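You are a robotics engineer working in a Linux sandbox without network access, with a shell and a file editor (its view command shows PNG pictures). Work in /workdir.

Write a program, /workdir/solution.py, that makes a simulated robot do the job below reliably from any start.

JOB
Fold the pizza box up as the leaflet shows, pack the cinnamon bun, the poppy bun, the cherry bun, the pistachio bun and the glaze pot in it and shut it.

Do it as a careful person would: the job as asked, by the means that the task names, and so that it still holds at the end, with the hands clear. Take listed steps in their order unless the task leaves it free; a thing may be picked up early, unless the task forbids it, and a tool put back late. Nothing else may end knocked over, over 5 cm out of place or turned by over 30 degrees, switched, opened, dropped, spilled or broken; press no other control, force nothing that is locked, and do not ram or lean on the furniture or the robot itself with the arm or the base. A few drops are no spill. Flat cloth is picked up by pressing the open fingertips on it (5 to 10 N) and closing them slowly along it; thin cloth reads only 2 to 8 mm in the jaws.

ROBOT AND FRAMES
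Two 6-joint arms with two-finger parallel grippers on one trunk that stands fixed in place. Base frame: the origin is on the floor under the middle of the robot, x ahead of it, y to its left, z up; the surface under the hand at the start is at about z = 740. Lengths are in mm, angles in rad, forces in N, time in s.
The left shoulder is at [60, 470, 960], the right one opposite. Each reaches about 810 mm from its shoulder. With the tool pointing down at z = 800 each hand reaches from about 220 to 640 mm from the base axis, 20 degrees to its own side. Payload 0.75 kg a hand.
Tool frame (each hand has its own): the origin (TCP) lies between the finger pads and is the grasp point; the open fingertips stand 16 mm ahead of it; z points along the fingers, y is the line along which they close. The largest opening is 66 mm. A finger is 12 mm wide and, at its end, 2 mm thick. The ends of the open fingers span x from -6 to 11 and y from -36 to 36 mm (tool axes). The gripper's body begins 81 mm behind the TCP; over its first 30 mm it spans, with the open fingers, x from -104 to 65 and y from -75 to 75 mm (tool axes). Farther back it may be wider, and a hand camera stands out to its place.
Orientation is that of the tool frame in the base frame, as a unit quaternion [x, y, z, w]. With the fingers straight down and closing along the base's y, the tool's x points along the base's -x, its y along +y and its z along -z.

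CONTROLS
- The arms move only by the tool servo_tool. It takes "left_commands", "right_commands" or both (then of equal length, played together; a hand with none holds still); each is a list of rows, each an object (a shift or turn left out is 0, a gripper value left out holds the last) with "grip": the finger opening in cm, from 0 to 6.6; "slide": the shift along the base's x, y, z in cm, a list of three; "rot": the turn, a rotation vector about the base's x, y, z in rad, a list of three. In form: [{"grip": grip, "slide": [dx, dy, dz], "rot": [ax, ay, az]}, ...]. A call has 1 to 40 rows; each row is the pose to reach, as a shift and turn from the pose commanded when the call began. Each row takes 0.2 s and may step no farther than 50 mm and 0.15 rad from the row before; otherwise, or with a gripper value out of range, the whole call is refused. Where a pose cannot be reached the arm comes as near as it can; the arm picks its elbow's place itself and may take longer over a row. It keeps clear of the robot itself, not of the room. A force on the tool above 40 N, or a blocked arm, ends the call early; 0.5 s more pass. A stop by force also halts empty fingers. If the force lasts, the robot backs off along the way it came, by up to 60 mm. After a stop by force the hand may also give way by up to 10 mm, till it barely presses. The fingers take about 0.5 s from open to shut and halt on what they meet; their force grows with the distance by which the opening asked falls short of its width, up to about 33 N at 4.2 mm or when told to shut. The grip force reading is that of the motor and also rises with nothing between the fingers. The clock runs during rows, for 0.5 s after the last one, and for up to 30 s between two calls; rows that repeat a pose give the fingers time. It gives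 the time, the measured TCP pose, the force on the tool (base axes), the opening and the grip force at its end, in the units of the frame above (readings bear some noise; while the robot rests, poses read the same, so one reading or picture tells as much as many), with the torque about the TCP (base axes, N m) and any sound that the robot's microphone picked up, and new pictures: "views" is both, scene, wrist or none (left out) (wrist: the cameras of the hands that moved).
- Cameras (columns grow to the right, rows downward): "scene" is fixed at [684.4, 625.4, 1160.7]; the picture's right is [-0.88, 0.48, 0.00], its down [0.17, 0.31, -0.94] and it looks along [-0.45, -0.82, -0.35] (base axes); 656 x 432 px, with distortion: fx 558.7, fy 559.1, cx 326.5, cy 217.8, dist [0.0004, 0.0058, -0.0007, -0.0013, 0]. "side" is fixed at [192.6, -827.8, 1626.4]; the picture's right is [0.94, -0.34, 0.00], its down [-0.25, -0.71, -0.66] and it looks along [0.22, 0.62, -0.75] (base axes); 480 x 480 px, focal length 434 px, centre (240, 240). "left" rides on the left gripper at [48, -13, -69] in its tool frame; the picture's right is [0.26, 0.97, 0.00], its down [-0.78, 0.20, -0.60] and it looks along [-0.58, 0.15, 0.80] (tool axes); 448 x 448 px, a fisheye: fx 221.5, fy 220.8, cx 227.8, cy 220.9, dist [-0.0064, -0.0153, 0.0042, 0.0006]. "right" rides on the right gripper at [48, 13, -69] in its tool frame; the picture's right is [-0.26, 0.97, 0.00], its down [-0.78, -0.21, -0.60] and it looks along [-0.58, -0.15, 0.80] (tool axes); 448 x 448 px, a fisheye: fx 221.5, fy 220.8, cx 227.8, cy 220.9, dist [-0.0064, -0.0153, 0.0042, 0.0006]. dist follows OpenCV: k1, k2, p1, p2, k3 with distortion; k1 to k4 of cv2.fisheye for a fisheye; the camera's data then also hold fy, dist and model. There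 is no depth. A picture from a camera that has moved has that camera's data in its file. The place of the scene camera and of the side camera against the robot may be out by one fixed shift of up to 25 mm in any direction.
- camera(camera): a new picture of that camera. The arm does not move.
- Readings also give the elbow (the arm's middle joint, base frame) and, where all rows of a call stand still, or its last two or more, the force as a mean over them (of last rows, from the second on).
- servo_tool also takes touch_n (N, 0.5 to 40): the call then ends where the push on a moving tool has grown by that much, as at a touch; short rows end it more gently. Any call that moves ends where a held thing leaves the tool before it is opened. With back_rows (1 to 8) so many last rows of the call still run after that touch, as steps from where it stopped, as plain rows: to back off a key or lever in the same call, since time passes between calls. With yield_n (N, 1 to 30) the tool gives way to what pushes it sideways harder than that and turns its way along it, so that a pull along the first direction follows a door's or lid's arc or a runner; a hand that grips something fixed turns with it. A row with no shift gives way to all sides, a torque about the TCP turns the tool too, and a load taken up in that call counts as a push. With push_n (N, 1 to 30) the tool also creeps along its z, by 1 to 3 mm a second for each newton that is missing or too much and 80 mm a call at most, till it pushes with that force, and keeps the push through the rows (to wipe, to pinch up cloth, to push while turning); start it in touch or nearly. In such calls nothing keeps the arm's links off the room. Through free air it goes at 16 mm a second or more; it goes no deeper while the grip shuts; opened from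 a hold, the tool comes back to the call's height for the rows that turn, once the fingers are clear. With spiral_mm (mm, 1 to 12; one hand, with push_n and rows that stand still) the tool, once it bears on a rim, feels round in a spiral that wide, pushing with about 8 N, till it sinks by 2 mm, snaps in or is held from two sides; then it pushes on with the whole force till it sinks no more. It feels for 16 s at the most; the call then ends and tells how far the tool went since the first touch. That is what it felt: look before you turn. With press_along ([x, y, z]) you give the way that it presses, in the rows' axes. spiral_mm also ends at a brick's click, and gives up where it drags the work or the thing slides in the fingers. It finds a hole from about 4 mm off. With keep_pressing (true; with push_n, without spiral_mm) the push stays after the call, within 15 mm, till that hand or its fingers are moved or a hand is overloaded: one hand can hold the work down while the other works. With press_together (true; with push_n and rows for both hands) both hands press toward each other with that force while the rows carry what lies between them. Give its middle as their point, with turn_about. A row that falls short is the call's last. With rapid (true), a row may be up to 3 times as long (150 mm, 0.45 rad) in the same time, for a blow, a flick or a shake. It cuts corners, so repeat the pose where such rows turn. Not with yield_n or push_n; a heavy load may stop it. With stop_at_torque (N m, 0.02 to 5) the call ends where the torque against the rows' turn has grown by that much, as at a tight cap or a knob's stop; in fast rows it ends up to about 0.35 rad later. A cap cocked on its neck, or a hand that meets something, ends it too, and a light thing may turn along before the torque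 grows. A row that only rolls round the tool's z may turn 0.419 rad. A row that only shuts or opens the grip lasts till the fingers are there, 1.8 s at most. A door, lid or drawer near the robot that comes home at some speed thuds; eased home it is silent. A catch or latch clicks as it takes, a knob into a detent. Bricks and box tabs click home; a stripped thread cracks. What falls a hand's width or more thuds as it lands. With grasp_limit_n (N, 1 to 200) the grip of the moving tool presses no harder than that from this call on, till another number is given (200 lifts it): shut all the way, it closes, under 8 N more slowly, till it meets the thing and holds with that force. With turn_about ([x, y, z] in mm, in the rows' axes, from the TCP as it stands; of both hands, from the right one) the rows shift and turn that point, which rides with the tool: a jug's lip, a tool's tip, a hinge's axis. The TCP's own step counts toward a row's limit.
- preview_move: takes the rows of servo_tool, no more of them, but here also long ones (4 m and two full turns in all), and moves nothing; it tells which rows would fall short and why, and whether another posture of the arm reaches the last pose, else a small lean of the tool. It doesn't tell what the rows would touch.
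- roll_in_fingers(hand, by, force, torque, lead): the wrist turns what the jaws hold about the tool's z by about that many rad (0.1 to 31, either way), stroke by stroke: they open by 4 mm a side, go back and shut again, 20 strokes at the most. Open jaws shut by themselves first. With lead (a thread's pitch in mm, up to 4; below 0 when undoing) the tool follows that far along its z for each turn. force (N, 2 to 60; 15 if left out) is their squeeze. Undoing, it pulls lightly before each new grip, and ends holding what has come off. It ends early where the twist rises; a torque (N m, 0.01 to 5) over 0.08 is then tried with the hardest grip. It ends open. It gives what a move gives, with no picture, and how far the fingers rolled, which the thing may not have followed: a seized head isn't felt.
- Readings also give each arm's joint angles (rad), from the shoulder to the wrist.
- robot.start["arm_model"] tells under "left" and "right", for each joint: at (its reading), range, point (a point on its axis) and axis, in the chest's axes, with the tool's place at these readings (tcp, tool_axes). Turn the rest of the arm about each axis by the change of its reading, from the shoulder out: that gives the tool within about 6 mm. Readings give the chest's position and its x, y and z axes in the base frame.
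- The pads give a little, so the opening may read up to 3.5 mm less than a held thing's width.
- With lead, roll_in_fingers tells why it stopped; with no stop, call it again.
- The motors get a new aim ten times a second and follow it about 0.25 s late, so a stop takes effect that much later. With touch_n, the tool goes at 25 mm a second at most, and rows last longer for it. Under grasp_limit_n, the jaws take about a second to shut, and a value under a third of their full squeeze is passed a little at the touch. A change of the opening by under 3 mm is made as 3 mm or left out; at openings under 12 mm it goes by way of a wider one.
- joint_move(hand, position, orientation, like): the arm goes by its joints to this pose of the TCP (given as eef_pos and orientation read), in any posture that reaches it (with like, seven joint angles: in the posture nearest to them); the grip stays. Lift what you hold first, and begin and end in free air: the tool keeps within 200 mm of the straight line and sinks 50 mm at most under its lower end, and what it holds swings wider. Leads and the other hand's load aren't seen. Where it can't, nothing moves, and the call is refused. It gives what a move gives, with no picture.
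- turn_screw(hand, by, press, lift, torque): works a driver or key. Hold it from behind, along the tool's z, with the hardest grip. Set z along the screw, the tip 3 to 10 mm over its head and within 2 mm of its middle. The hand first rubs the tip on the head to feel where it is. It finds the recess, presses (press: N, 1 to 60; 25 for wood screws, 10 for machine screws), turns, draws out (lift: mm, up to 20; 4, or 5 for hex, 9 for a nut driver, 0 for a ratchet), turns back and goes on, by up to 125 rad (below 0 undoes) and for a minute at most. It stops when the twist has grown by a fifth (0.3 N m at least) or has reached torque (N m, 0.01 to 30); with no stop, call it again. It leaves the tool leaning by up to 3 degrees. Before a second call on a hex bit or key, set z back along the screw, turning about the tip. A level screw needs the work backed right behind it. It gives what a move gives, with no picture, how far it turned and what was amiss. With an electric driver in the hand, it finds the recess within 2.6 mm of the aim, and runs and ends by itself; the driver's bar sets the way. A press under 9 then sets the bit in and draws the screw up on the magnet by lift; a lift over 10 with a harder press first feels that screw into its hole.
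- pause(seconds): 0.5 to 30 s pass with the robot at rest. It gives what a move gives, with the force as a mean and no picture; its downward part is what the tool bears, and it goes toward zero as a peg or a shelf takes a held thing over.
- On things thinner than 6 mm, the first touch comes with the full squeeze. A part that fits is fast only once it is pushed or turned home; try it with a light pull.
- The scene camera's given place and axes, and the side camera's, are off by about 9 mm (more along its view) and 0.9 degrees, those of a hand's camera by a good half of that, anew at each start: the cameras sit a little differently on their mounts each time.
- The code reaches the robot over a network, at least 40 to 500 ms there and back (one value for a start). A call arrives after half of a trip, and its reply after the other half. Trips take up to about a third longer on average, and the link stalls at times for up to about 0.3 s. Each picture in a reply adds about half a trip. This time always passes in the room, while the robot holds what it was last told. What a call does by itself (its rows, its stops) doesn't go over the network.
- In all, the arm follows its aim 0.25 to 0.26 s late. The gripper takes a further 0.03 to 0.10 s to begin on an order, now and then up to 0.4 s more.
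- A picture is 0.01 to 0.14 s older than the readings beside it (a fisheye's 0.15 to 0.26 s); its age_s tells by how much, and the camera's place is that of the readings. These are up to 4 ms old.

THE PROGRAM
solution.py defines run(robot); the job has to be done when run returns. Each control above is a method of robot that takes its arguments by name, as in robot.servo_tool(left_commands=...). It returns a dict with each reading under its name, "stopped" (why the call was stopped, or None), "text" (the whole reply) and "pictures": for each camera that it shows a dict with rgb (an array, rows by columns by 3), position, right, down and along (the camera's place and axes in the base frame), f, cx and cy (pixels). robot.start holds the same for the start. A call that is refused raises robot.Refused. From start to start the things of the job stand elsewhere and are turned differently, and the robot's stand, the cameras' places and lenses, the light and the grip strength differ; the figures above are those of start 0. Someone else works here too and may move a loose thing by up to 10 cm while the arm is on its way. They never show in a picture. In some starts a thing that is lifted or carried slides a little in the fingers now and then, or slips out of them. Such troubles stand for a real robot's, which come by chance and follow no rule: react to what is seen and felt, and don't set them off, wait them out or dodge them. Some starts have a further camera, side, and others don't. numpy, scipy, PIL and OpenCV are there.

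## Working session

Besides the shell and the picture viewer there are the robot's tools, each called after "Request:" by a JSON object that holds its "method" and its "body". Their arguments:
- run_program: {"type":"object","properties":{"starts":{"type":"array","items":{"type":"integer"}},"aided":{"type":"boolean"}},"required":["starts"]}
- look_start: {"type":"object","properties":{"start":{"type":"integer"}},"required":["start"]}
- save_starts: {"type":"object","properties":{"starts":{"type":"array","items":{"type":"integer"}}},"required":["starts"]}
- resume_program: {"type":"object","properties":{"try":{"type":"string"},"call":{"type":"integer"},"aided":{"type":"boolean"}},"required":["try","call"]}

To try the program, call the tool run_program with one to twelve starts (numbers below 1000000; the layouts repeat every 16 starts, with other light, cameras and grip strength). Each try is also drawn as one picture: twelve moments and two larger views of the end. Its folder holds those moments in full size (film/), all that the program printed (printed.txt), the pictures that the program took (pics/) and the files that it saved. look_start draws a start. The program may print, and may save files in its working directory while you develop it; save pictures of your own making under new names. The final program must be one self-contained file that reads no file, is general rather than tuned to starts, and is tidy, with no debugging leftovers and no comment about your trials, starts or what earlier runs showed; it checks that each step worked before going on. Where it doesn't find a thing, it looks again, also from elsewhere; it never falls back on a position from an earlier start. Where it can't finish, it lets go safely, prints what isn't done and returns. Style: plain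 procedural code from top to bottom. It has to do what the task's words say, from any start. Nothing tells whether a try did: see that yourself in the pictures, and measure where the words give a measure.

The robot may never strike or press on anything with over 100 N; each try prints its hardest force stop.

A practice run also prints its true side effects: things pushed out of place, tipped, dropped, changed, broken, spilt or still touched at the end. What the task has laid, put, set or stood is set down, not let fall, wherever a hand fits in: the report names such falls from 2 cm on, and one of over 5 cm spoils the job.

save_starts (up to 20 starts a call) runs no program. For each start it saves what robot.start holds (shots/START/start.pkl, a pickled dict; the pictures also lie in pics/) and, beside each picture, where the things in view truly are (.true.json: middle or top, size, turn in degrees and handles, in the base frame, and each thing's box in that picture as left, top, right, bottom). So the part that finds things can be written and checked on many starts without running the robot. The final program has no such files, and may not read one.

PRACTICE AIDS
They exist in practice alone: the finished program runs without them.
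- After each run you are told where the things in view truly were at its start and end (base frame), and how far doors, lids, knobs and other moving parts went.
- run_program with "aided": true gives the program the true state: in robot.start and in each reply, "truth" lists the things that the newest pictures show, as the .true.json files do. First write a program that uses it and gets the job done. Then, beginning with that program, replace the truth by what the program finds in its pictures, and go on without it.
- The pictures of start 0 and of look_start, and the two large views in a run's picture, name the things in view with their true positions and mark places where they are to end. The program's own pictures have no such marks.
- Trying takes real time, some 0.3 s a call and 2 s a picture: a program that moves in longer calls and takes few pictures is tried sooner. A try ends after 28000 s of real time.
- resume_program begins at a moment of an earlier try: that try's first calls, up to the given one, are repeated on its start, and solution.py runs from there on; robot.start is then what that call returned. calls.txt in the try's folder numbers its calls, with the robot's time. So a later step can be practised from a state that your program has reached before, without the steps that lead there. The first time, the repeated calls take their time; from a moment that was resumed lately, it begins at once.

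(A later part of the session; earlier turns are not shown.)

```bash
cd /workdir && cat pack.py main.py dbg.py tmp/r.py
```

```text
BUN, POT = 27.0, 21.5
GOODS = {"cinnamon bun": BUN, "poppy bun": BUN, "cherry bun": BUN, "pistachio bun": BUN, "glaze pot": POT}
SLOTS = dict(zip(GOODS, ((41, 42), (-41, 42), (-41, -40), (41, -40), (0, 1))))
# The logarithms of a filling's red, green and blue, less those of the dough.
FILLINGS = {"cinnamon bun": (-0.67, -0.8, -0.45), "poppy bun": (-1.1, -0.87, -0.25),
            "cherry bun": (-0.4, -0.9, -0.45), "pistachio bun": (-0.5, -0.13, -0.17)}
THINGS = {}
SPOKES = np.array([(np.cos(a), np.sin(a), 0) for a in np.arange(32) * np.pi / 16])


def round_rates(view, feet, radius, slack):
    """How well a picture shows a bun, or the pot, standing at each of these places, from -1 to 1. A bun is yellower than
    all around it; the pot's lid is a white ring round a yellow label."""
    green, blue = view["logs"][..., 1], np.where(view["free"] > 0, view["logs"][..., 2], np.nan)

    def ring(image, height, size):
        at = pixels(view, feet[:, None] + height * UP + np.asarray(size)[..., None] * SPOKES)
        return cv2.remap(np.float32(image), np.float32(at), None, cv2.INTER_LINEAR, borderValue=np.nan)

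    def rate(contrast):
        return np.nansum(np.tanh(contrast), axis=1) / np.maximum(np.isfinite(contrast).sum(1), 18)
    if radius == POT:
        label, white, around = ([ring(image, 29, size) for image in (blue, green - blue)] for size in (14.5 - slack / 2, 19.0, 22.5 + slack))
        return rate(np.min([white[0] - label[0] - 0.15, label[1] - white[1], white[0] - around[0]], 0) / 0.25)
    sight = feet + 12 * UP - eye(view)[1]
    outline = np.hypot(BUN, 15 * (sight / sight[:, 2:]) @ SPOKES.T)
    return rate((ring(green - blue, 12, outline - slack) - ring(green - blue, 12, outline + slack)) / 0.25)


def spot_round(views, radius, centre, span, heights, most=1):
    """The likeliest places of such a thing within span of a point, standing at one of these heights, each with its rating."""
    def grid(middle, reach, stride, levels):
        steps = np.arange(-reach, reach + 1e-6, stride)
        return np.stack(np.meshgrid(middle[0] + steps, middle[1] + steps, levels), -1).reshape(-1, 3)

    def rates(feet, slack):
        return np.mean([round_rates(view, feet, radius, slack) for view in views], 0)
    feet, found = grid(centre, span, 3, [np.mean(heights[:2])]), []
    rough = rates(feet, 4.5)
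    for _ in range(most):
        near = grid(feet[rough.argmax()], 5, 0.5, heights)
        rough[np.linalg.norm(feet - feet[rough.argmax()], axis=1) < 1.5 * radius] = -1
        fine = rates(near, 2.5)
        weights = np.exp((fine - fine.max()) / 0.02) * (near[:, 2] == near[fine.argmax(), 2])
        found.append((fine.max(), weights @ near / weights.sum()))
    return found


def filling(view, foot):
    """The colour of a bun's middle against that of its dough."""
    def colours(sizes):
        at = pixels(view, foot + np.concatenate([size * SPOKES + (28 - size ** 2 / 50) * UP for size in sizes]))
        return np.stack([sample(channel, at) for channel in np.moveaxis(view["logs"], -1, 0)], -1)
    middle = colours(np.arange(1, 7.1))
    return np.median(middle[middle[:, 0].argsort()[:24]], 0) - np.median(colours(np.arange(8, 21, 2)), 0)


def in_box(point, margin=0.0):
    return np.abs((point - BOX["at"]) @ rot_z(BOX["yaw"]))[:2].max() < 90 - margin


def find_goods(near):
    """Looks for the goods whose places aren't known, first near a point, then all over the table, and closely at each."""
    def taken(foot):
        return any(np.linalg.norm((foot - other)[:2]) < GOODS[name] + 12 for name, other in THINGS.items())
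    for target in [near, BOX["at"]] + [np.array([x, y, TABLE]) for y in (130, 300, -30, -330) for x in (370, 520)]:
        hand = use_hand("left" if target[1] > 0 else "right")
        wide = take_views(hand, target, [np.zeros(3)], 280)
        for radius in (BUN, POT):
            for rate, foot in spot_round(wide, radius, target, 180, [TABLE + 6], 5) if wide else []:
                missing = [name for name in GOODS if GOODS[name] == radius and name not in THINGS]
                if rate < 0.3 or not missing or taken(foot):
                    continue
                hand = use_hand("left" if foot[1] > 0 else "right")
                away = np.r_[unit(foot[:2] - SHOULDER[hand]), 0]
                views = take_views(hand, foot, [0.1 * away + side * np.cross(away, UP) for side in (0.42, -0.42)], 180)
                if views:
                    rate, foot = spot_round(views, radius, foot, 9, TABLE + np.array([CARD, 15, 27] if in_box(foot) else [0, 10, 21]))[0]
                    note("{%.2f" % rate)
                    if rate > 0.5 and not taken(foot):
                        colour = np.mean([filling(view, foot) for view in views], 0)
                        THINGS[min(missing, key=lambda name: np.linalg.norm(colour - FILLINGS.get(name, 0)))] = foot
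                        note("}", ("thing", foot))
        if len(THINGS) == len(GOODS):
            return
    raise Stuck("not to be found: " + ", ".join(name for name in GOODS if name not in THINGS))


def confirm(hand, name, foot):
    """Tells whether the hand's camera shows the thing about there. If so its place is noted, otherwise forgotten."""
    rate, THINGS[name] = spot_round([photograph(hand)], GOODS[name], foot, 6, [foot[2]])[0]
    note("(%.2f %.1f,%.1f)" % (rate, *(THINGS[name] - foot)[:2]), ("thing", THINGS[name]))
    if rate < 0.4:
        del THINGS[name]
    return name in THINGS


def clearance(points, names):
    """How far points keep from the box's walls, its lid's flaps and these goods."""
    x, y, z = ((points - BOX["at"]) @ rot_z(BOX["yaw"])).T
    walls = np.maximum(np.abs(np.maximum(np.abs(x) - 91.5, np.abs(y - 1) - 92)) - 2, z - 56)
    front = np.max([np.abs(x) - 93, np.abs(y + 93) - 5, z - 57], axis=0)
    lid = np.max([np.abs(x) - 90, 156 - y, y - 336, z - 47], axis=0)
    goods = []
    for name in names:
        aside, up = np.linalg.norm(points[:, :2] - THINGS[name][:2], axis=1) - GOODS[name], points[:, 2] - THINGS[name][2] - 29
        goods.append(np.max([aside, up, 0.7 * (aside + up + 7 * (GOODS[name] == BUN))], axis=0))
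    return np.min([walls, front, lid] + goods)


def round_grasp(name, foot, heading, lean):
    """The pose in which the pads meet a round thing a little over its middle."""
    R = tool_axes(-UP, (np.cos(heading), np.sin(heading), 0)) @ rot_y(lean)
    return foot + (16 if GOODS[name] == BUN else 20) * UP + R @ [-3.5, 0, 8], R


def rate_grasps(name, foot, width):
    """For each hand and lean, how well the best heading suits a thing that stands there, and that heading."""
    body, rated = hand_points(width), {}
    for lean in (0.0, -0.15, 0.15, -0.3, 0.3, -0.42, 0.42):
        headings = BOX["yaw"] + np.radians(np.arange(0, 360, 15))
        poses = [round_grasp(name, foot, heading, lean) for heading in headings]
        room = [min(clearance(tip + body @ R.T, set(THINGS) - {name}) + 2, 8) / 80 for tip, R in poses]
        for hand in ARM:
            rates = [min(free, leeway(hand, [(tip, R), (tip + 75 * UP, R)])) for free, (tip, R) in zip(room, poses)]
            rates = [rate - 0.003 * abs(joints_for(hand, *pose)[5]) if rate > -1 else rate for rate, pose in zip(rates, poses)]
            rated[hand, lean] = max(zip(rates, headings))
    return rated


def best_carry(pick, place):
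    """The rating, hand, lean and two headings of the best way from one rated place to another."""
    return max((min(pick[key][0], place[key][0]) - 0.02 * abs(key[1]),) + key + (pick[key][1], place[key][1]) for key in pick)


def next_carry(name, goal, spots):
    """Where to set a thing down next and how: at its goal, or else at a spot from which the other hand can take it there."""
    pick, place = rate_grasps(name, THINGS[name], OPEN), rate_grasps(name, goal, 2 * GOODS[name] + 5)
    ways = [(best_carry(pick, place)[0] + 0.02, tuple(goal), best_carry(pick, place))]
    for spot in spots if ways[0][0] < 0.04 else []:
        if all(np.linalg.norm((foot - spot)[:2]) > GOODS[other] + GOODS[name] + 10 for other, foot in THINGS.items()):
            there = rate_grasps(name, spot, OPEN)
            ways.append((min(best_carry(pick, there)[0], best_carry(there, place)[0]), tuple(spot), best_carry(pick, there)))
    rate, spot, way = max(ways)
    note("[%s %s %.3f l%.2f]" % (name[:3], way[1][0], rate, way[2]))
    if rate < -0.06:
        raise Stuck("the %s can't be reached" % name)
    return (np.array(spot),) + way[1:]


def lower(hand, tip, heights):
    for height in heights:
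        move(hand, tip + height * UP, speed=50, carrying=True)
        settle(hand, 1.5, 2)


def set_down(hand, name, foot, heading, lean):
    """Takes what the hand holds over the walls to a place, lets it go there and looks whether it stands."""
    tip, R = round_grasp(name, foot, heading, lean)
    over = tip + (TABLE + 70 - foot[2]) * UP
    travel(hand, over, R, None, over[2] + 30 * abs(lean), True)
    settle(hand)
    lower(hand, tip, (28, 8))
    move(hand, tip - 0.5 * UP, speed=20)
    follow({hand: [step(*ARM[hand]["aim"], 2 * GOODS[name] + 7)] * 4})
    move(hand, over, speed=90)
    move(hand, over, grip=OPEN)
    confirm(hand, name, foot)


def carry(name, foot, hand, lean, pick_heading, place_heading):
    """Takes a thing gently to a new place, or back if the way is barred. Afterwards it is among THINGS only if it is seen to stand."""
    tip, R = round_grasp(name, THINGS[name], pick_heading, lean)
    travel(use_hand(hand), tip + 45 * UP, R, OPEN, TABLE + 95)
    settle(hand)
    if not confirm(hand, name, THINGS[name]):
        return
    stand, soft = THINGS.pop(name), GOODS[name] == BUN
    tip = round_grasp(name, stand, pick_heading, lean)[0]
    lower(hand, tip, (20, 0))
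    follow({hand: [step(tip, R, 43 if soft else 0)] * 9}, grasp_limit_n=200 if soft else 8)
    note("w%.1f g%.1f" % (ARM[hand]["width"], NOW["reply"][hand + "_gripper_force"]))
    if not 34 < ARM[hand]["width"] < 50:
        raise Hindered
    try:
        set_down(hand, name, foot, place_heading, lean)
    except Hindered:
        if "held thing left" in NOW["reply"]["text"] or not 34 < ARM[hand]["width"] < 48:
            raise
        set_down(hand, name, stand, pick_heading, lean)


def review_box():
    """Looks into the box; goods that aren't where they are thought to be are forgotten."""
    views = take_views(use_hand("right"), on_box(0, 0), (box_way(0.3, -0.1), box_way(-0.3, -0.1)), 230)
    note("", ("look", "floor"))
    if not views or not track(views, {}):
        look_at("front wall", {})
    for name in [name for name in THINGS if views]:
        rate, THINGS[name] = spot_round(views, GOODS[name], THINGS[name], 6, [THINGS[name][2]])[0]
        note("<%.2f>" % rate, ("thing", THINGS[name]))
        if rate < 0.25:
            del THINGS[name]


def pack():
    """Sets the goods down in the box in their order, each in its slot, till all are seen there."""
    def all_in():
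        return all(name in settled and name in THINGS and in_box(THINGS[name], GOODS[name] - 4) and THINGS[name][2] < TABLE + 8 for name in GOODS)
    near, settled, spots = on_box(0, -250), set(), []
    for _ in range(30):
        if len(THINGS) < len(GOODS):
            find_goods(near)
        if all_in():
            review_box()
            if all_in():
                return
            continue
        name = next(name for name in GOODS if name not in settled or np.linalg.norm(THINGS[name] - on_box(*SLOTS[name], CARD)) > 8)
        spots += [] if in_box(THINGS[name]) else [THINGS[name]]
        note("\n")
        way = next_carry(name, on_box(*SLOTS[name], CARD), spots + [on_box(x, -40, CARD) for x in (41, -41, 0)])
        settled.discard(name)
        if attempt(carry, name, *way) and name in THINGS:
            settled.add(name)
        else:
            near = np.r_[ARM[way[1]]["aim"][0][:2], TABLE]
            THINGS.clear()
            review_box()
    raise Stuck("the box could not be packed")


def lid_point(back, lid, s, d):
    """The point s mm along the lid and d mm off its inner face, at these angles of the back wall and the lid."""
    total = back + lid
    return on_box(0, 96.5 + 53.2 * np.cos(back) + s * np.cos(total) - d * np.sin(total),
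                  1.5 + 53.2 * np.sin(back) + s * np.sin(total) + d * np.cos(total))


def shoehorn(share, out=0.0):
    """The jaws round the front wall lean outward, so that the back of the inner finger guides the lid's flap in."""
    width = 11 + 5.5 * share
    return -0.55 * share, 1.8 + 0.52 * out, 44 - 3 * share + 0.85 * out, -width / 2, width


def front_hold():
    return flap_hold("front wall", [(0, -3.4, 100, 0), (0, -3.4, 37, 0), shoehorn(1), shoehorn(1, 50)], "left")


def lid_lift():
    """The steps by which the right hand, holding a wing, swings lid and back wall up, and their leeway."""
    def plan(side):
        inward, path = ANGLE["right wing" if side > 0 else "left wing"] - np.pi / 2, []
        for back in np.radians(np.arange(0, 73, 4)):
            tilt = 0.28 * back
            across = box_way(side * np.cos(inward), -np.sin(inward) * np.sin(back), np.sin(inward) * np.cos(back))
            along = box_way(0, np.sin(tilt), -np.cos(tilt))
            R = tool_axes(along - across * (along @ across), across)
            R = R if R[:, 0] @ box_way(0, 1) > 0 else R @ rot_z(np.pi)
            path.append(step(lid_point(back, 0, 115, 32) + box_way(side * (87 - 32 * np.sin(inward)), 0) + R @ [-3.5, 0, 8], R, 0))
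        return path, leeway("right", path)
    return max((plan(side) for side in (1, -1)), key=lambda rated: rated[1])


def crease_back_wall():
    """Takes a wing lightly, so that it can turn between the fingers, and swings the lid up; it keeps a slope afterwards."""
    path = lid_lift()[0]
    come_down(path[0], 30, 35)
    follow({"right": path[:1] * 7 + path}, grasp_limit_n=8)
    note('lift', 'lid')
    wait(5)
    follow({"right": path[::-1][:10]})
    move("right", ARM["right"]["aim"][0], grip=25, hold=3)
    move("right", ARM["right"]["aim"][0] + 75 * UP)
    ANGLE["back wall"] = 0.37


def lid_push(total, gap=0.0, press=0.0):
    """The closed fingers stand against the outside of the lid; back wall and lid make that angle together.
    While the lid is steep they push low on it, or the box would tip."""
    degrees = np.degrees(total)
    tilt = np.radians(np.interp(degrees, (30, 100, 180), (45, 38, 15)))
    R = tool_axes(box_way(0, -np.sin(tilt), -np.cos(tilt)), box_way(1, 0))
    R = R if R[:, 0] @ box_way(0, -1) > 0 else R @ rot_z(np.pi)
    back, way = min(total, np.pi / 2), max(total, np.pi / 2 - tilt + 0.19)
    inset = np.interp(degrees, (85, 112, 150, 180), (20, 85, 85, 60))
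    point = lid_point(back, total - back, 183.7, -1.5 - gap) - inset * box_way(0, np.cos(way), np.sin(way))
    corner = np.interp(total + tilt, np.radians((170, 190)), (8.5, -1.5))
    return step(point - corner * R[:, 0], R, 0, -press * UP)


def lid_ease():
    return min(front_hold()[1], lid_lift()[1], leeway("right", [lid_push(total, 10) for total in np.linspace(0.3, np.pi, 8)]))


def swing_lid():
    """The left hand holds the front wall and then guides the flap in, while the right one pushes the lid over from behind."""
    hold, gripping = front_hold()[0], (0, -3.4, 37, 0)
    use_hand("left")
    left_to(hold, (0, -3.4, 75, 0), gripping, 30)
    left_through(hold, [gripping + (0,)] * 5 + [gripping + (0, 5)] * 2, grasp_limit_n=200)
    if not 5 < ARM["left"]["width"] < 14:
        raise Hindered
    if ANGLE["back wall"] < 0.2:
        crease_back_wall()
        look_at("lid", {"back wall": (0, 60), "lid": (-9, 20)}, True)
    start = ANGLE["back wall"] + ANGLE["lid"]
    if start < 0.2:
        raise Hindered
    tip, R = lid_push(start, 10)[:2]
    behind = tip + box_way(0, 45, 0)
    travel("right", behind, R, 0, behind[2] + 90)
    move("right", tip, speed=60)
    follow({"right": [lid_push(total) for total in np.linspace(start, np.radians(118), 34)]})
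    note('118', 'lid')
    left_through(hold, [gripping] * 2 + [gripping + (11,)] * 3 + [shoehorn(share) for share in np.linspace(0, 1, 8)] + [shoehorn(1)] * 2)
    for degrees in range(118, 172, 6):
        follow({"right": [lid_push(total) for total in np.radians(degrees + np.arange(1.5, 6.1, 1.5))]})
        lag = np.linalg.norm(true_pose("right")[0] - ARM["right"]["aim"][0])
        note("L%.0f" % lag, 'lid' if degrees in (130, 148, 166) else None)
        if lag > 13:
            follow({"right": [lid_push(total) for total in np.linspace(np.radians(degrees), 0.9, 20)]})
            raise Hindered
    follow({"right": [lid_push(np.radians(172), press=5)] * 3})
    left_through(hold, [shoehorn(1, out) for out in (0.1, 5, 10, 20, 35, 50)])
    note('out', 'lid')


def shut_lid():
    if ANGLE["lid"] < np.radians(66):
        swing_lid()
    else:
        come_down(lid_push(np.radians(172)), 0, 70)
    follow({"right": [lid_push(total, press=5) for total in np.radians(np.linspace(172, 180, 6))] + [lid_push(np.pi, press=10)] * 3})
    note('press', 'lid')
    wait(6)
    move("right", ARM["right"]["aim"][0] + 30 * UP, speed=30)
    note('off', 'lid')
    move("right", ARM["right"]["aim"][0] + 100 * UP, speed=80)


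def goods_in_sight():
    """Tells, from high over the front wall, whether the lid leaves the goods to be seen."""
    views = take_views(use_hand("right"), on_box(0, 0), [box_way(0, 0.15)], 350)
    rates = [spot_round(views, GOODS[name], foot, 30, [foot[2]])[0][0] for name, foot in THINGS.items() if views]
    note("sight %s" % np.round(100 * np.array(rates)))
    return sum(rate > 0.45 for rate in rates) > 1


def close_box():
    needs = [("clear", x, -125) for x in (-90, 0, 90)]
    look_at("front wall", {})
    for _ in range(4):
        if ANGLE["back wall"] < 0.2:
            make_room("front wall", needs, 5, lid_ease, -15)
        attempt(shut_lid)
        ANGLE.update({"back wall": 0.75, "lid": 0.35})  # as high as the lid may have sprung back
        if goods_in_sight():
            look_at("lid", {"back wall": (0, 75), "lid": (-6, 60)})
            continue
        ANGLE.update({name: np.pi / 2 for name in PANELS if name != "floor"})
        note("", ("look", "floor"))
        views = take_views("right", on_box(0, -40, 50), (box_way(0.7, -0.3), box_way(-0.7, -0.3)))
        if views and track(views, {"lid": (66, 93)}) and ANGLE["back wall"] + ANGLE["lid"] > np.radians(172):
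            return
    raise Stuck("the lid does not stay shut")


def raise_sides():
    for name in ("right side", "left side"):
        raise_flap(name, 80, 52, 11)


def turn_ears_in():
    for name in ("right front ear", "left front ear", "left back ear", "right back ear"):
        turn_ear_in(name)


def roll_front():
    raise_flap("wall top", 52, 15, 6, 37)
    checkpoint("roll")
    lock_front()


def raise_lid_flaps():
    raise_flap("flap", 78, 52, 11)
    for name in ("right wing", "left wing"):
        raise_flap(name, 84.4, 56, 11)
    raise_flap("flap", 76, 52, 11)
    make_room("front wall", [("clear", x, -118) for x in (-90, 0, 90)], 5, lid_ease, 1000, 0.3)


def run(robot):
    steps = [("finding the blank", find_box), ("raising the sides", raise_sides), ("turning the ears in", turn_ears_in),
             ("rolling the front wall over", roll_front), ("folding the lid's wings and flap", raise_lid_flaps),
             ("packing the buns and the pot", pack), ("shutting the box", close_box)]
    begin(robot)
    draw_blank()
    try:
        while steps:
            steps[0][1]()
            steps.pop(0)
            checkpoint(steps[0][1].__name__ if steps else "end")
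    except Stuck as reason:
        print("Stopped, as %s. Not done: %s." % (reason, ", ".join(words for words, _ in steps)))
    for hand in ARM:
        park(hand)

import pickle, traceback, base64, zlib, time
np.set_printoptions(precision=1,suppress=True,linewidth=200)
_pr=print
def print(*a,**k):
    with open('notes.txt','a') as f: _pr(*a,**k,file=f)
TR={};LOG=[];DB={'calls':0,'gauge':(0j,1+0j),'fresh':[],'heard':[],'tag':None,'fix':True,'cp':{}}
def alias(n):
    n=n[10:]
    return 'flap' if 'flap' in n else n.replace('lid wing','wing')
def short(n): return ''.join(w[0] for w in n.split())
class Spy:
    def __init__(s,r): s.r=r; s.start=r.start; s.Refused=r.Refused; s.got(r.start)
    def got(s,o):
        if 'truth' in o:
            DB['fresh']=[t['name'] for t in o['truth']]
            for t in o['truth']: TR[t['name']]={**t,'call':DB['calls']}
        DB['heard']+=[l[7:] for l in o.get('text','').split('\n') if l.startswith('heard')]
    def __getattr__(s,name):
        def call(**k):
            DB['calls']+=1; o=getattr(s.r,name)(**k); s.got(o)
            if name!='camera': DB['moved']=DB['calls']
            if name=='camera' and k['camera'] in ARM:
                hand=k['camera']; p=o['pictures'][hand]
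                LOG.append(dict(hand=hand,q=ARM[hand]['q'].copy(),cal=ARM[hand]['cal'].copy(),mount=ARM[hand]['mount'],tag=DB['tag'],truth=dict(TR),fresh=DB['fresh'],call=DB['calls'],gauge=DB['gauge'],
                    box=(BOX['at'].copy(),BOX['yaw']),angle=dict(ANGLE),t=NOW['reply']['time_s'],pic={**{k:v for k,v in p.items() if k!='rgb'},'png':cv2.imencode('.png',p['rgb'])[1]}))
            return o
        return call
def dump(): pickle.dump(LOG,open('log.pkl','wb')); pickle.dump(DB['cp'],open('cp.pkl','wb'))
def true_angles(): return {alias(k):t['now'] for k,t in TR.items() if 'now' in t}
def mine(p): return DB['gauge'][0]+DB['gauge'][1]*complex(*p[:2])
def true_box(since):
    A=true_angles(); loc={'pizza box':0,'pizza box right side':91.5,'pizza box left side':-91.5,'pizza box front wall':-96.5j,'pizza box back wall':96.5j}
    if abs(A.get('back wall',0))<3 and abs(A.get('lid',0))<3: loc.update({'pizza box lid':149.7j,'pizza box lid flap':333.2j,'pizza box right lid wing':87+241.5j,'pizza box left lid wing':-87+241.5j})
    P=[(v,mine(TR[k].get('pivot',TR[k]['centre']))) for k,v in loc.items() if k in TR and TR[k]['call']>=since]
    if len(P)<2: return None
    a,b=np.array(P).T; r=((b-b.mean())*np.conj(a-a.mean())).sum(); r/=abs(r); c=b.mean()-r*a.mean()
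    return np.array([c.real,c.imag,TABLE]),np.angle(r)%(2*np.pi)
def tangle(name):
    A=true_angles()
    return A.get(name,0)+(0.88*A.get('inner wall',0) if name=='wall top' and ANGLE['inner wall']<.1 else 0)
def note(tag,what=None):
    A=true_angles(); a=''
    if isinstance(what,tuple) and what[0]=='look': DB['tag']=what[1]; DB['since']=DB['calls']+1; return
    if isinstance(what,tuple) and what[0]=='thing':
        f=what[1]; G=[(k,mine(TR[k]['centre'])-complex(*f[:2])) for k in GOODS if k in TR]
        if G:
            k,e=min(G,key=lambda g:abs(g[1])); my=[n for n in THINGS if THINGS[n] is f]
            a='%s:%.0f,%.0f,%.0f%s'%(k[:3],-e.real,-e.imag,f[2]+(14 if 'pot' in k else 12)-TR[k]['centre'][2],'' if my==[k] else '!NAME')
    elif what=='heard': a=str(DB['heard']); DB['heard']=[]
    elif not TR or what is None: pass
    elif what=='roll': a='%.0f/%.0f/%.0f'%tuple(A.get(k,0) for k in ('front wall','wall top','inner wall'))
    elif what=='lid': a=':'+'/'.join('%.0f'%A.get(k,-99) for k in ('back wall','lid','flap','right wing','left wing'))
    elif isinstance(what,tuple):
        s='right' if what[0]>0 else 'left'; a='%.0f/%.0f'%(A.get('%s %s ear'%(s,'front' if what[1]<0 else 'back'),0),A.get(s+' side',0))
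    elif what=='wall top': a='=%.0f/%.0f'%(A.get('wall top',0),A.get('inner wall',0))
    else: a='=%.0f'%tangle(what)
    print(tag+a,end=' ')
_track=track
def track(views,ranges,*a,**k):
    ok=_track(views,ranges,*a,**k); LOG[-1].update(ranges=ranges,nviews=len(views),since=DB.get('since',0))
    print('\n|'+' '.join('%s %.0f'%(short(n),np.degrees(ANGLE[n]))+('(%.0f)'%tangle(n) if TR else '') for n in ranges),'f%.0f/%d'%(100*NOW['fit'][0],NOW['fit'][1]),end=' ')
    tb=true_box(DB.get('since',0)) if TR else None
    if tb:
        c=on_box(*np.mean(PANELS[DB['tag']][1],0)) if DB['tag'] in PANELS else BOX['at']
        e=c-tb[0]-rot_z(tb[1]-BOX['yaw'])@(c-BOX['at']); print('e%.1f,%.1f,%.1f'%(e[0],e[1],np.degrees(BOX['yaw']-tb[1])),end=' ')
        if DB['fix'] and np.linalg.norm(e)>6: BOX['at'],BOX['yaw']=tb; print('FIXBOX',end=' '); ok=True
    if TR and DB['fix']:
        for n in PANELS:
            key=[k for k in TR if alias(k)==n and TR[k]['call']>=DB.get('since',0)]
            if key and n!='inner wall' and n in ranges and abs(np.degrees(ANGLE[n])-tangle(n))>(6 if n in ranges else 12): print('FIX %s %.0f>%.0f'%(short(n),np.degrees(ANGLE[n]),tangle(n)),end=' '); ANGLE[n]=np.radians(tangle(n))
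    return ok
_calibrate=calibrate
def calibrate(hand,*a):
    DB['tag']='cal'; since=DB['calls']; vs=_calibrate(hand,*a); c=ARM[hand]['cal']
    print('\ncal',np.degrees(c[:6]),c[6:12],np.degrees(c[12:]),end=' ')
    if TR and hand=='right' and vs:
        DB['gauge']=(0j,1+0j); at,yaw=true_box(since); r=np.exp(1j*(BOX['yaw']-yaw)); DB['gauge']=(complex(*BOX['at'][:2])-r*complex(*at[:2]),r)
        print('gauge',BOX['at'][:2]-at[:2],'%.1f'%np.degrees(BOX['yaw']-yaw),end=' ')
    return vs
def checkpoint(tag):
    wait(0.5)
    DB['cp'][tag]=DB['calls'],zlib.compress(pickle.dumps((ARM,BOX,ANGLE,{k:np.float16(v) for k,v in CHART.items()},DB['gauge'],NOW['usual fit'])))
    print('\nCP %s call %d t=%.0f box %d,%d y%.0f'%(tag,DB['calls'],NOW['reply']['time_s'],*BOX['at'][:2],np.degrees(BOX['yaw'])),end=' ')
def restore(robot,blob):
    NOW['robot']=robot; NOW['reply']=robot.start; NOW['usual fit']=.48; NOW['clicks']=0; draw_blank(); a,b,c,d,DB['gauge'],u=pickle.loads(zlib.decompress(base64.b64decode(blob)))
    NOW['usual fit']=float(u) if isinstance(u,(float,np.floating)) else .48; ARM.update({h:{'unsure':False,**v} for h,v in a.items()}); BOX.update(b); ANGLE.update(c); CHART.update({k:np.float32(v) for k,v in d.items()})
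def er(h,tag=''):
    p,R=true_pose(h); f=lambda v:','.join('%.0f'%x for x in v); print(tag,h[0],'e',f(p-ARM[h]['aim'][0]),'F',f(NOW['reply'][h+'_force']),'w',ARM[h]['width'],end=' |')
def guarded(robot,f):
    try: f(Spy(robot))
    except Stuck as e: print('\nSTUCK',e)
    except Exception: print(traceback.format_exc()[-700:])
    dump()
def diag(name,tag=''):
    p,R=true_pose('right'); (x,y),(dx,dy)=FLAPS[name][:2]; out=box_way(dx,dy); c=on_box(x,y); w=ARM['right']['width']
    f=sorted([p+R@[3.5-5*np.tanh(12*R[2,0]),s*w/2,0] for s in (1,-1)],key=lambda v:v@out); F=np.array(NOW['reply']['right_force'])
    print('\n%s tl%.0f in %.1f,%.1f out %.1f,%.1f w%.1f g%.0f F%.0f,%.0f a%.1f'%(tag,1000*tilt_at(name),(f[0]-c)@out,f[0][2]-TABLE,(f[1]-c)@out,f[1][2]-TABLE,w,NOW['reply']['right_gripper_force'],F@out,F[2],tangle(name)),end=' ')
DB['fix']=False
_run=run
def run(robot): guarded(robot,_run)
```

```bash
cd /workdir && cat see.py look.py
```

```text
BOX = {"at": np.array([0.0, 0.0, TABLE]), "yaw": np.pi}
CARD = 3.0
OPEN = 66.0


def whole(half):
    return half + [(-x, y) for x, y in half[::-1]]


# The blank, laid flat with the floor's middle at the origin and the lid toward +y: each panel's parent and its
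# outline, which begins and ends at the ends of its crease.
PANELS = {"floor": (None, whole([(91.5, -96.5), (91.5, 96.5)])),
          "front wall": ("floor", whole([(91.5, -96.5), (91.5, -149.5)])),
          "wall top": ("front wall", whole([(88.7, -149.5), (88.7, -156.3)])),
          "inner wall": ("wall top", whole([(88.7, -156.3), (86, -206), (67, -206), (66, -209), (34, -209), (33, -206)])),
          "back wall": ("floor", whole([(91.5, 96.5), (91.5, 149.7)])),
          "lid": ("back wall", whole([(87, 149.7), (87, 333.4)])),
          "flap": ("lid", whole([(81.5, 333.4), (70, 377.7)]))}
for word, sign in (("right", 1), ("left", -1)):
    for part, parent, outline in (
            ("side", "floor", [(91.5, -93.3), (144.5, -93.3), (144.5, 93.3), (91.5, 93.3)]),
            ("front ear", word + " side", [(94, -93.3), (94, -152.5), (132.5, -152.5), (142.5, -133), (142.5, -93.3)]),
            ("back ear", word + " side", [(94, 93.3), (94, 152.5), (132.5, 152.5), (142.5, 133), (142.5, 93.3)]),
            ("wing", "lid", [(87, 156.5), (97, 159.5), (107, 168.5), (115, 180.5), (131.5, 206.5), (131.5, 309.5), (87, 326.5)])):
        PANELS[word + " " + part] = (parent, [(sign * x, y) for x, y in outline])
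ANGLE = dict.fromkeys(PANELS, 0.0)
BLANK = {}
CAL_SPREAD = np.array([0.02, 0.01, 0.02, 0.04, 0.04, 0.04, 6, 6, 3, 6, 6, 6, 0.02, 0.02, 0.02])


def on_box(x, y, z=0.0):
    return BOX["at"] + rot_z(BOX["yaw"]) @ [x, y, z]


def box_way(x, y, z=0.0):
    return rot_z(BOX["yaw"]) @ [x, y, z]


def draw_blank():
    """Draws the flat blank as a map of panels and spreads marks along its cut edges and creases."""
    label, marks, hinges = np.full((1200, 640), -1, np.int32), [], []
    for index, (parent, outline) in enumerate(PANELS.values()):
        cv2.fillPoly(label, [np.round(2 * np.array(outline) + [320, 430]).astype(np.int32)], index)
    for index, (name, (parent, outline)) in enumerate(PANELS.items()):
        corners = np.c_[outline, np.zeros(len(outline))]
        children = [i for i, panel in enumerate(PANELS.values()) if panel[0] == name]
        for i, (a, b) in enumerate(zip(corners, np.roll(corners, -1, 0))):
            out = np.cross(unit(b - a), UP) * np.sign(cv2.contourArea(np.float32(outline), True))
            crease, count = i == len(corners) - 1, int(np.linalg.norm(b - a) / 7)
            for point in (a + (b - a) * (k + 0.5) / count for k in range(count)):
                column, row = np.round(2 * (point + 1.2 * out)[:2] + [320, 430]).astype(int)
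                if label[row, column] not in children:
                    marks.append((index, list(PANELS).index(parent) if crease and parent else index, point, out))
        hinges.append((a, np.cross(UP, out)))
    BLANK.update(zip(("panel", "partner", "point", "out"), map(np.array, zip(*marks))), label=label, hinges=hinges)


def panel_frames():
    """Axes and origin of each panel's middle plane, such that flat coordinates hold in it."""
    frames = {None: (rot_z(BOX["yaw"]), BOX["at"] + CARD / 2 * UP)}
    for (name, (parent, _)), (point, axis) in zip(PANELS.items(), BLANK["hinges"]):
        R, origin = frames[parent]
        folded = R @ cv2.Rodrigues(axis * ANGLE[name])[0]
        frames[name] = folded, origin + (R - folded) @ point
    return map(np.array, zip(*(frames[name] for name in PANELS)))


def eye(view):
    """Axes and place of the camera that took a picture."""
    arm = ARM[view["hand"]]
    tip, R = true_pose(view["hand"], view["q"])
    axes = R @ arm["mount"][0] @ cv2.Rodrigues(arm["cal"][12:])[0]
    return axes @ cv2.Rodrigues(view["nudge"][3:])[0], tip + R @ (arm["mount"][1] + arm["cal"][9:12]) + axes @ view["nudge"][:3]


def pixels(view, points):
    axes, place = eye(view)
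    x, y, z = np.moveaxis((points - place) @ axes, -1, 0)
    lens, radius = view["lens"], np.hypot(x, y) + 1e-9
    angle = np.minimum(np.arctan2(radius, z), 1.5)
    scale = angle * np.polyval(np.r_[lens["dist"][::-1], 1], angle ** 2) / radius
    return np.stack([lens["cx"] + lens["f"] * x * scale, lens["cy"] + lens["fy"] * y * scale], -1)


def sample(image, at):
    return map_coordinates(image, [at[..., 1], at[..., 0]], order=1)


def as_view(hand, q, picture):
    """Card is yellower than wood, which shows in "tint" whatever the shade; "free" is what the black hands leave of the picture."""
    rgb = picture["rgb"]
    logs = np.log(cv2.GaussianBlur(rgb.astype(np.float32), (0, 0), 0.7) + 4)
    red, green, blue = np.moveaxis(logs, -1, 0)
    black = ((red < np.log(48)) | ((red < np.log(85)) & (red - blue < 0.42))).astype(np.uint8)
    black = cv2.dilate(cv2.morphologyEx(black, cv2.MORPH_OPEN, np.ones((5, 5))), np.ones((7, 7)))
    return {"hand": hand, "q": q, "nudge": np.zeros(6), "lens": picture, "logs": logs, "free": np.float32(1 - black),
            "tint": green - red - 0.45 * (blue - green), "light": (red + green) / 2}


def card_depth(place, points):
    """How far before these points (behind them, if below zero) the line of sight from a place first meets card."""
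    axes, origins = panel_frames()
    start = np.einsum("pi,pij->pj", place - origins, axes)[:, None]
    ways = np.einsum("ni,pij->pnj", points - place, axes)
    part = -start[..., 2] / np.where(np.abs(ways[..., 2]) < 1e-6, 1e-6, ways[..., 2])
    column, row = np.moveaxis(np.clip(2 * (start + part[..., None] * ways)[..., :2] + [320.5, 430.5], 0, [639, 1199]).astype(int), -1, 0)
    met = (BLANK["label"][row, column] == np.arange(len(PANELS))[:, None]) & (part > 0)
    return (1 - np.where(met, part, np.inf).min(0)) * np.linalg.norm(points - place, axis=1)


def mark_points(index, face):
    """Marks of the blank on the card's inner (+1) or outer (-1) face; at a crease, where the two panels' faces meet."""
    axes, origins = panel_frames()
    own, normal, other = BLANK["panel"][index], axes[BLANK["panel"][index], :, 2], axes[BLANK["partner"][index], :, 2]
    mitre = (normal + other) / np.maximum(1 + (normal * other).sum(1), 0.7)[:, None]
    return origins[own] + np.einsum("nij,nj->ni", axes[own], BLANK["point"][index]) + CARD / 2 * face[:, None] * mitre


def card_points():
    """Points along all the card's edges and creases."""
    return mark_points(np.arange(len(BLANK["panel"])), np.zeros(len(BLANK["panel"])))


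def visible_marks(view, names=PANELS):
    """The marks on these panels that a picture should show: their numbers, the face on which they show, their pixels,
    the picture's direction across the edge, and whether card stands there against something else."""
    index = np.flatnonzero(np.isin(BLANK["panel"], [list(PANELS).index(name) for name in names]))
    axes, place = next(panel_frames())[BLANK["panel"][index]], eye(view)[1]
    middle, out = mark_points(index, np.zeros(len(index))), np.einsum("nij,nj->ni", axes, BLANK["out"][index])
    across = np.cross(np.cross(out, axes[:, :, 2]), middle - place)
    across *= (np.sign((across * out).sum(1)) / np.linalg.norm(across, axis=1))[:, None]
    bare = np.isinf(card_depth(place, middle + 4 * across)) & (BLANK["partner"][index] == BLANK["panel"][index])
    face = np.sign((np.where(bare[:, None], across, place - middle) * axes[:, :, 2]).sum(1))
    points = mark_points(index, face)
    at = pixels(view, points)
    along = pixels(view, points + np.cross(out, axes[:, :, 2])) - at
    normal = along[:, ::-1] * [-1, 1] / np.linalg.norm(along, axis=1)[:, None]
    normal *= np.sign(((pixels(view, points + across) - at) * normal).sum(1))[:, None]
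    facing = np.abs(((place - middle) * axes[:, :, 2]).sum(1)) / np.linalg.norm(place - middle, axis=1)
    keep = (card_depth(place, points + across) < 2 + 2 / (facing + 0.1)) & (sample(view["free"], at) > 0.99) & (np.linalg.norm(along, axis=1) > 0.2)
    keep &= (facing > 0.08) & (bare | (points[:, 2] > TABLE + 0.4 * CARD))
    return index[keep], face[keep], at[keep], normal[keep], bare[keep]


def edges_across(view, at, normal, bare, reach):
    """Offsets, up to reach pixels either way, and strengths of the edges found across each mark."""
    offsets = np.arange(-reach - 3, reach + 3.1, 0.5)
    grid = at[:, None, None] + offsets[:, None, None] * normal[:, None, None] + np.arange(-3, 3.1, 1.5)[:, None] * (normal[:, ::-1] * [-1, 1])[:, None, None]
    tint, light = sample(view["tint"], grid).mean(2), sample(view["light"], grid).mean(2)
    shading = np.maximum(gaussian_filter1d(light, 2.6, order=2) / 0.003, np.abs(gaussian_filter1d(light, 2.0, order=1)) / 0.02)
    strength = np.maximum(np.where(bare[:, None], -gaussian_filter1d(tint, 2.4, order=1) / 0.006, shading), 0)
    before, here, after = strength[:, 5:-7], strength[:, 6:-6], strength[:, 7:-5]
    peak = (here > before) & (here >= after) & (sample(view["free"], grid[:, 6:-6, 2]) > 0.99)
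    return offsets[6:-6] + peak * 0.25 * (before - after) / np.minimum(before - 2 * here + after, -1e-9), peak * here ** 3 / (0.4 + here ** 3)


def agreement(views, names=PANELS, blur=1.0):
    """For each mark of these panels in sight, how well an edge in the picture bears it out, from 0 to 1."""
    rates = []
    for view in views:
        offsets, strengths = edges_across(view, *visible_marks(view, names)[2:], int(2.5 * blur + 1))
        rates.append((strengths * np.exp(-0.5 * (offsets / blur) ** 2)).max(1))
    return np.concatenate(rates)


def fit_edges(views, unknowns, blurs, names=PANELS):
    """Adjusts unknowns, given as (holder, key, expected value, spread), till the box's edges lie on those in the pictures."""
    spread = np.array([unknown[3] for unknown in unknowns])
    for blur in blurs:
        marks = [visible_marks(view, names) for view in views]
        found = [edges_across(view, *seen[2:], int(2.5 * blur + 1)) for view, seen in zip(views, marks)]
        offsets, strengths = (np.concatenate(part) for part in zip(*found))
        slopes = []
        for holder, key, _, size in unknowns:
            holder[key] += size / 1000
            slopes.append(np.concatenate([((pixels(view, mark_points(index, face)) - at) * normal).sum(1) * 1000
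                                          for view, (index, face, at, normal, _) in zip(views, marks)]))
            holder[key] -= size / 1000
        slopes, change = np.array(slopes).T, np.zeros(len(unknowns))
        pull = np.array([expected - holder[key] for holder, key, expected, _ in unknowns]) / spread
        for _ in range(5):
            weights = strengths * np.exp(-0.5 * ((offsets - (slopes @ change)[:, None]) / blur) ** 2)
            total = weights.sum(1)
            weighted = slopes.T * (total / (total + 0.15) / (2 * blur) ** 2)
            change = np.linalg.solve(weighted @ slopes + np.eye(len(change)), weighted @ ((weights * offsets).sum(1) / (total + 1e-9)) + pull)
        for (holder, key, _, size), part in zip(unknowns, change):
            holder[key] += part * size


def box_unknowns():
    return [(BOX["at"], 0, BOX["at"][0], 30.0), (BOX["at"], 1, BOX["at"][1], 30.0), (BOX, "yaw", BOX["yaw"], 0.2)]


def nudge_unknowns(views, shift, swing):
    return [(view["nudge"], i, 0.0, shift if i < 3 else swing) for view in views for i in range(6)]


def search_box(views, reach, swing, stride, count=1):
    """The places and turns, around the box's last known one, with the best contrast of tint along its outline."""
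    steps = np.arange(-reach, reach + 1, stride)
    shifts = np.stack(np.meshgrid(steps, steps, [0]), -1).reshape(-1, 1, 3)
    turns, score, places = np.arange(-swing, swing + 1e-3, stride / 220), 0, []
    for view in views:
        index = np.arange(0, len(BLANK["panel"]), 2)
        middle = mark_points(index, np.zeros(len(index)))
        out = stride * np.einsum("nij,nj->ni", next(panel_frames())[BLANK["panel"][index]], BLANK["out"][index])
        place = eye(view)[1] if reach < 150 else BOX["at"] + 1e4 * UP
        outline = np.isinf(card_depth(place, middle + out)) & np.isfinite(card_depth(place, middle - out))
        tint, rates = np.where(view["free"] > 0, cv2.GaussianBlur(view["tint"], (0, 0), 1.2), np.nan), []
        for angle in turns:
            inside, outside = (pixels(view, (points[outline] - BOX["at"]) @ rot_z(angle).T + BOX["at"] + shifts) for points in (middle - out, middle + out))
            inside, outside = (cv2.remap(tint, np.float32(at), None, cv2.INTER_NEAREST, borderValue=np.nan) for at in (inside, outside))
            rates.append(np.nansum(np.clip((inside - outside) / 0.07, -1, 1) - 0.2, axis=1))
        score = score + np.array(rates)
    for _ in range(count):
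        i, j = np.unravel_index(score.argmax(), score.shape)
        places.append({"at": BOX["at"] + shifts[j, 0], "yaw": (BOX["yaw"] + turns[i]) % (2 * np.pi)})
        score[np.hypot(200 * (turns - turns[i])[:, None], np.linalg.norm(shifts[:, 0] - shifts[j, 0], axis=1)) < 2.6 * stride] = -np.inf
    return places


def view_pose(target, slope, heading, distance):
    """The pose from which a hand's camera sees a point clear of the fingers; slope is the run of its sight per unit of fall."""
    R = tool_axes(np.r_[0.7 * np.asarray(slope), -1], (np.cos(heading), np.sin(heading), 0)) @ rot_y(0.12)
    return target - distance * unit(np.r_[slope, -1]) - R @ [48, 0, -85], R


def over_card():
    """A height at which a hand passes over the box."""
    return max(TABLE + 130, card_points()[:, 2].max() + 40)


def view_poses(hand, poses):
    """Those of the poses that a hand can take up, clear of the box and of the other hand."""
    (other, R_other), card = ARM["left" if hand == "right" else "right"]["aim"][:2], card_points()

    def possible(tip, R):
        lowest = card[np.linalg.norm(card[:, :2] - tip[:2], axis=1) < 170, 2].max(initial=TABLE + 60) + 30
        apart = min(np.linalg.norm(tip - a * R[:, 2] - other + b * R_other[:, 2]) for a, b in product((0, 130, 215), repeat=2))
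        return tip[2] > lowest and 260 < tip[0] < 420 + (tip[2] - TABLE) and apart > 230 and leeway(hand, [(tip, R), (tip + 30 * UP, R)]) > 0.03
    return [pose for pose in poses if possible(*pose)]


def photograph(hand, pose=None):
    if pose:
        attempt(travel, hand, *pose, OPEN, over_card())
    wait(0.6)
    return as_view(hand, ARM[hand]["q"], NOW["robot"].camera(camera=hand)["pictures"][hand])


def park(hand):
    place = np.array([340, 400, TABLE + 220] if hand == "left" else [340, -480, max(TABLE + 220, over_card())])
    for _ in range(3):
        if np.linalg.norm(ARM[hand]["aim"][0] - place) > 1:
            attempt(travel, hand, place, tool_axes(-UP, (0, 1, 0)), None, over_card())


def use_hand(hand):
    park("left" if hand == "right" else "right")
    return hand


def align(view):
    """Shifts the camera of a picture, whose place is known only roughly, till it shows the box where that is thought to be.
    Tells how well it then does."""
    (axes, place), fits = eye(view), []
    for guess in [BOX] + search_box([view], 60, 0.1, 10, 4):
        back = rot_z(BOX["yaw"] - guess["yaw"])
        view["nudge"][:] = np.r_[(BOX["at"] + back @ (place - guess["at"]) - place) @ axes, turn_between(np.eye(3), axes.T @ back @ axes)]
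        fit_edges([view], nudge_unknowns([view], 20, 0.06), (14, 10, 7, 5, 3, 2, 1.5))
        rates = agreement([view])
        fits.append((rates.sum() / max(len(rates), 150), tuple(view["nudge"])))
        if fits[-1][0] > 0.5:
            break
    view["nudge"][:] = max(fits)[1]
    return max(fits)[0]


def calibrate(hand, span, count):
    """Learns how a hand and its camera truly lie from pictures of the box, taken from many sides; span is the stretch of
    the box to look at. The right hand also settles where the box is. Returns the pictures, or none if they disagree."""
    arm, views, chance = ARM[hand], [], np.random.default_rng(0)
    unknowns = [(arm["cal"], i, 0.0, spread) for i, spread in enumerate(CAL_SPREAD)] + (box_unknowns() if hand == "right" else [])
    for _ in range(2 * count):
        poses = [view_pose(on_box(chance.uniform(-40, 40), chance.uniform(*span)), chance.uniform(-0.75, 0.75, 2),
                           chance.uniform(0, 2 * np.pi), chance.uniform(215, 300)) for _ in range(150)]
        poses = [pose for pose in view_poses(hand, poses) if abs(joints_for(hand, *pose)[5]) < 2.3][:25]
        taken = np.array([view["q"] for view in views] or [arm["q"]])
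        view = photograph(hand, max(poses, key=lambda pose: np.linalg.norm((joints_for(hand, *pose) - taken) * [3, 3, 2, 2, 2, 0.6], axis=1).min()))
        fit = align(view)
        note("%.0f" % (100 * fit))
        if fit > 0.3:
            views.append(view)
        if len(views) == count:
            break
    if len(views) < count:
        return []
    alone = np.array([agreement([view]).mean() for view in views])
    for slack, blurs in ((4, (2, 2)), (1, (2, 1.5, 1.2, 1))):
        fit_edges(views, unknowns + nudge_unknowns(views, 0.5 * slack, 0.003 * slack), blurs)
    together = np.array([agreement([view]).mean() for view in views]) / alone
    note("\n%s" % np.round(100 * np.sort(together)[:5]))
    if (together < 0.75).sum() > 2 or (np.abs(arm["cal"]) > 5 * CAL_SPREAD).any():
        arm["cal"][:], views = 0, []
    arm["aim"] = true_pose(hand)
    return views


def family(name):
    """A panel and all that hangs on it."""
    return [name] + [member for child, (parent, _) in PANELS.items() if parent == name for member in family(child)]


def scan_angle(views, name, low, high):
    """Sets a crease to the angle, in degrees between low and high, that the pictures bear out best."""
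    rated = []
    for ANGLE[name] in np.radians(np.arange(low, high + 1, 3)):
        rated.append(((agreement(views, family(name), 1.5) - 0.3).sum(), ANGLE[name]))
    ANGLE[name] = max(rated)[1]


def track(views, ranges):
    """Fits the box's place and its creases to pictures; the creases in ranges may have changed a lot. Tells whether it fits."""
    place, angles, fits = dict(BOX), dict(ANGLE), []
    steady = [name for name in PANELS if not any(name in family(loose) for loose in ranges)]
    for search in ((36, 0.11, 6), None, (120, 0.5, 10, 5)):
        BOX.update(place)
        ANGLE.update(angles)
        for guess in search_box(views, *search) if search else [place]:
            BOX.update(guess, at=guess["at"].copy())
            ANGLE.update(angles)
            for view in views:
                view["nudge"][:] = 0
            fit_edges(views, box_unknowns(), (9, 6, 4, 2.5, 1.5), steady)
            for name, (low, high) in ranges.items():
                scan_angle(views, name, low, high)
            creases = [(ANGLE, name, angle, 0.1 if name in ranges else 0.04) for name, angle in ANGLE.items() if name in ranges or angle > 0.05]
            fit_edges(views, box_unknowns() + creases + nudge_unknowns(views, 0.7, 0.004), (2.5, 1.5, 1.2, 1))
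            rates = agreement(views)
            fits.append((rates.sum() / max(len(rates), 100) / NOW["usual fit"], len(fits), dict(BOX), dict(ANGLE)))
            if fits[-1][0] > 0.88:
                break
        if max(fits)[0] > 0.88:
            break
    fit, _, found, found_angles = max(fits)
    NOW["fit"] = fit, len(fits)
    BOX.update(found if fit > 0.72 else place)
    ANGLE.update(found_angles if fit > 0.72 else angles)
    NOW["usual fit"] *= fit ** 0.3 if fit > 0.72 else 1
    return fit > 0.72


def take_views(hand, target, slopes, distance=250):
    """Pictures of a point from about these directions, or from the nearest different ones that the hand can get to."""
    views, used = [], []
    shifts = sorted(product(np.arange(-6, 7) / 4, repeat=2), key=np.linalg.norm)
    for wanted in slopes:
        for slope in wanted[:2] + shifts:
            if np.linalg.norm(slope) < 1.1 and all(np.linalg.norm(slope - other) > 0.5 for other in used):
                poses = view_poses(hand, [view_pose(target, slope, heading, distance + further) for heading in np.arange(12) * np.pi / 6 for further in (0, 50)])
                if poses:
                    views.append(photograph(hand, min(poses, key=lambda pose: pose[0][2] / 400 + np.abs(joints_for(hand, *pose) - ARM[hand]["q"]).max() / 10)))
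                    used.append(slope)
                    break
    return views


def look_at(name, ranges=None, busy=False):
    """Finds the box again from two pictures of one of its panels, and that panel's angle; looks from elsewhere if need be.
    The left hand makes way unless it is busy."""
    hand = "right" if busy else use_hand("right")
    ranges = {name: (0, 105)} if ranges is None else ranges
    outline = np.array(PANELS[name][1])
    for distance, spin in ((250, 0), (330, 0.8), (330, -2.4)):
        target = on_box(*np.clip(outline.mean(0), [-100, -110], [100, 340]), over_card() - TABLE - 115)
        out = rot_z(spin) @ box_way(*np.cross(BLANK["hinges"][list(PANELS).index(name)][1], UP))
        along = np.cross(UP, out)
        along *= np.sign(along[:2] @ (target[:2] - SHOULDER[hand]))
        note("", ("look", name))
        views = take_views(hand, target, (-0.65 * out + 0.15 * along, 0.3 * out + 0.6 * along), distance)
        if views and track(views, ranges):
            return views
    raise Stuck("the box is not to be seen")


GROUND = np.stack(np.meshgrid(np.arange(100, 800, 4.0), np.arange(-900, 500, 4.0), [TABLE]), -1)[:, :, 0]
CHART = {}


def chart_table(views):
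    """Maps how far each spot lies inside the table's edge, and how far from anything but the box that is on it."""
    hues, under = [], np.zeros(GROUND.shape[:2], bool)
    for view in views:
        at, place = np.float32(pixels(view, GROUND)), eye(view)[1]
        card = np.isfinite(card_depth(place, GROUND.reshape(-1, 3))).reshape(under.shape)
        card = cv2.dilate(card.astype(np.uint8), np.ones((5, 5))) > 0
        hidden = card | (sample(view["free"], at) < 0.99) | (np.linalg.norm(GROUND - place, axis=2) > 2.2 * (place[2] - TABLE))
        hues.append(np.ma.array(np.diff(cv2.remap(view["logs"], at, None, cv2.INTER_LINEAR)), mask=np.dstack([hidden] * 2)))
        under |= card
    hue = np.ma.median(np.ma.stack(hues), 0).filled(np.nan)
    wood = (np.abs(hue - np.nanmedian(hue[under], 0) + [0, 0.05]) < [0.11, 0.18]).all(2)
    parts = cv2.connectedComponents(cv2.morphologyEx(wood.astype(np.uint8), cv2.MORPH_OPEN, np.ones((4, 4))) | (under & np.isnan(hue[..., 0])))[1]
    joined = parts == np.bincount(parts[parts > 0]).argmax()
    table = cv2.fillConvexPoly(np.zeros(under.shape, np.uint8), cv2.convexHull(cv2.findNonZero((joined & wood).astype(np.uint8))), 1)
    things = cv2.morphologyEx(cv2.erode(table, np.ones((7, 7))) & ~joined, cv2.MORPH_OPEN, np.ones((3, 3)))
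    CHART["inside"] = 4 * (cv2.distanceTransform(table, cv2.DIST_L2, 5) - cv2.distanceTransform(1 - table, cv2.DIST_L2, 5))
    CHART["clear"] = 4 * (cv2.distanceTransform(1 - things, cv2.DIST_L2, 5) - cv2.distanceTransform(things, cv2.DIST_L2, 5))


def charted(kind, points):
    return sample(CHART[kind] + 500, (points[..., :2] - GROUND[0, 0, :2]) / 4) - 500


def find_box():
    """Finds the flat blank, calibrates the right hand against it and charts the table."""
    hand, down = use_hand("right"), tool_axes(-UP, (0, 1, 0)) @ rot_y(-0.1)
    for middle in (-200, -120, -280, -200):
        survey = [photograph(hand, (np.array([400, y, TABLE + 290]), down @ rot_x(roll))) for y, roll in ((-450, 0.1), (-130, -0.35), (middle, 0))]
        BOX.update(at=np.array([420.0, middle + 50, TABLE]), yaw=np.pi)
        BOX.update(search_box(survey[2:], 220, np.pi, 14)[0])
        views = calibrate(hand, (-100, 250), 13)
        if views:
            NOW["usual fit"] = agreement(views).mean()
            return chart_table(survey + views)
    raise Stuck("the blank is not to be seen")
```

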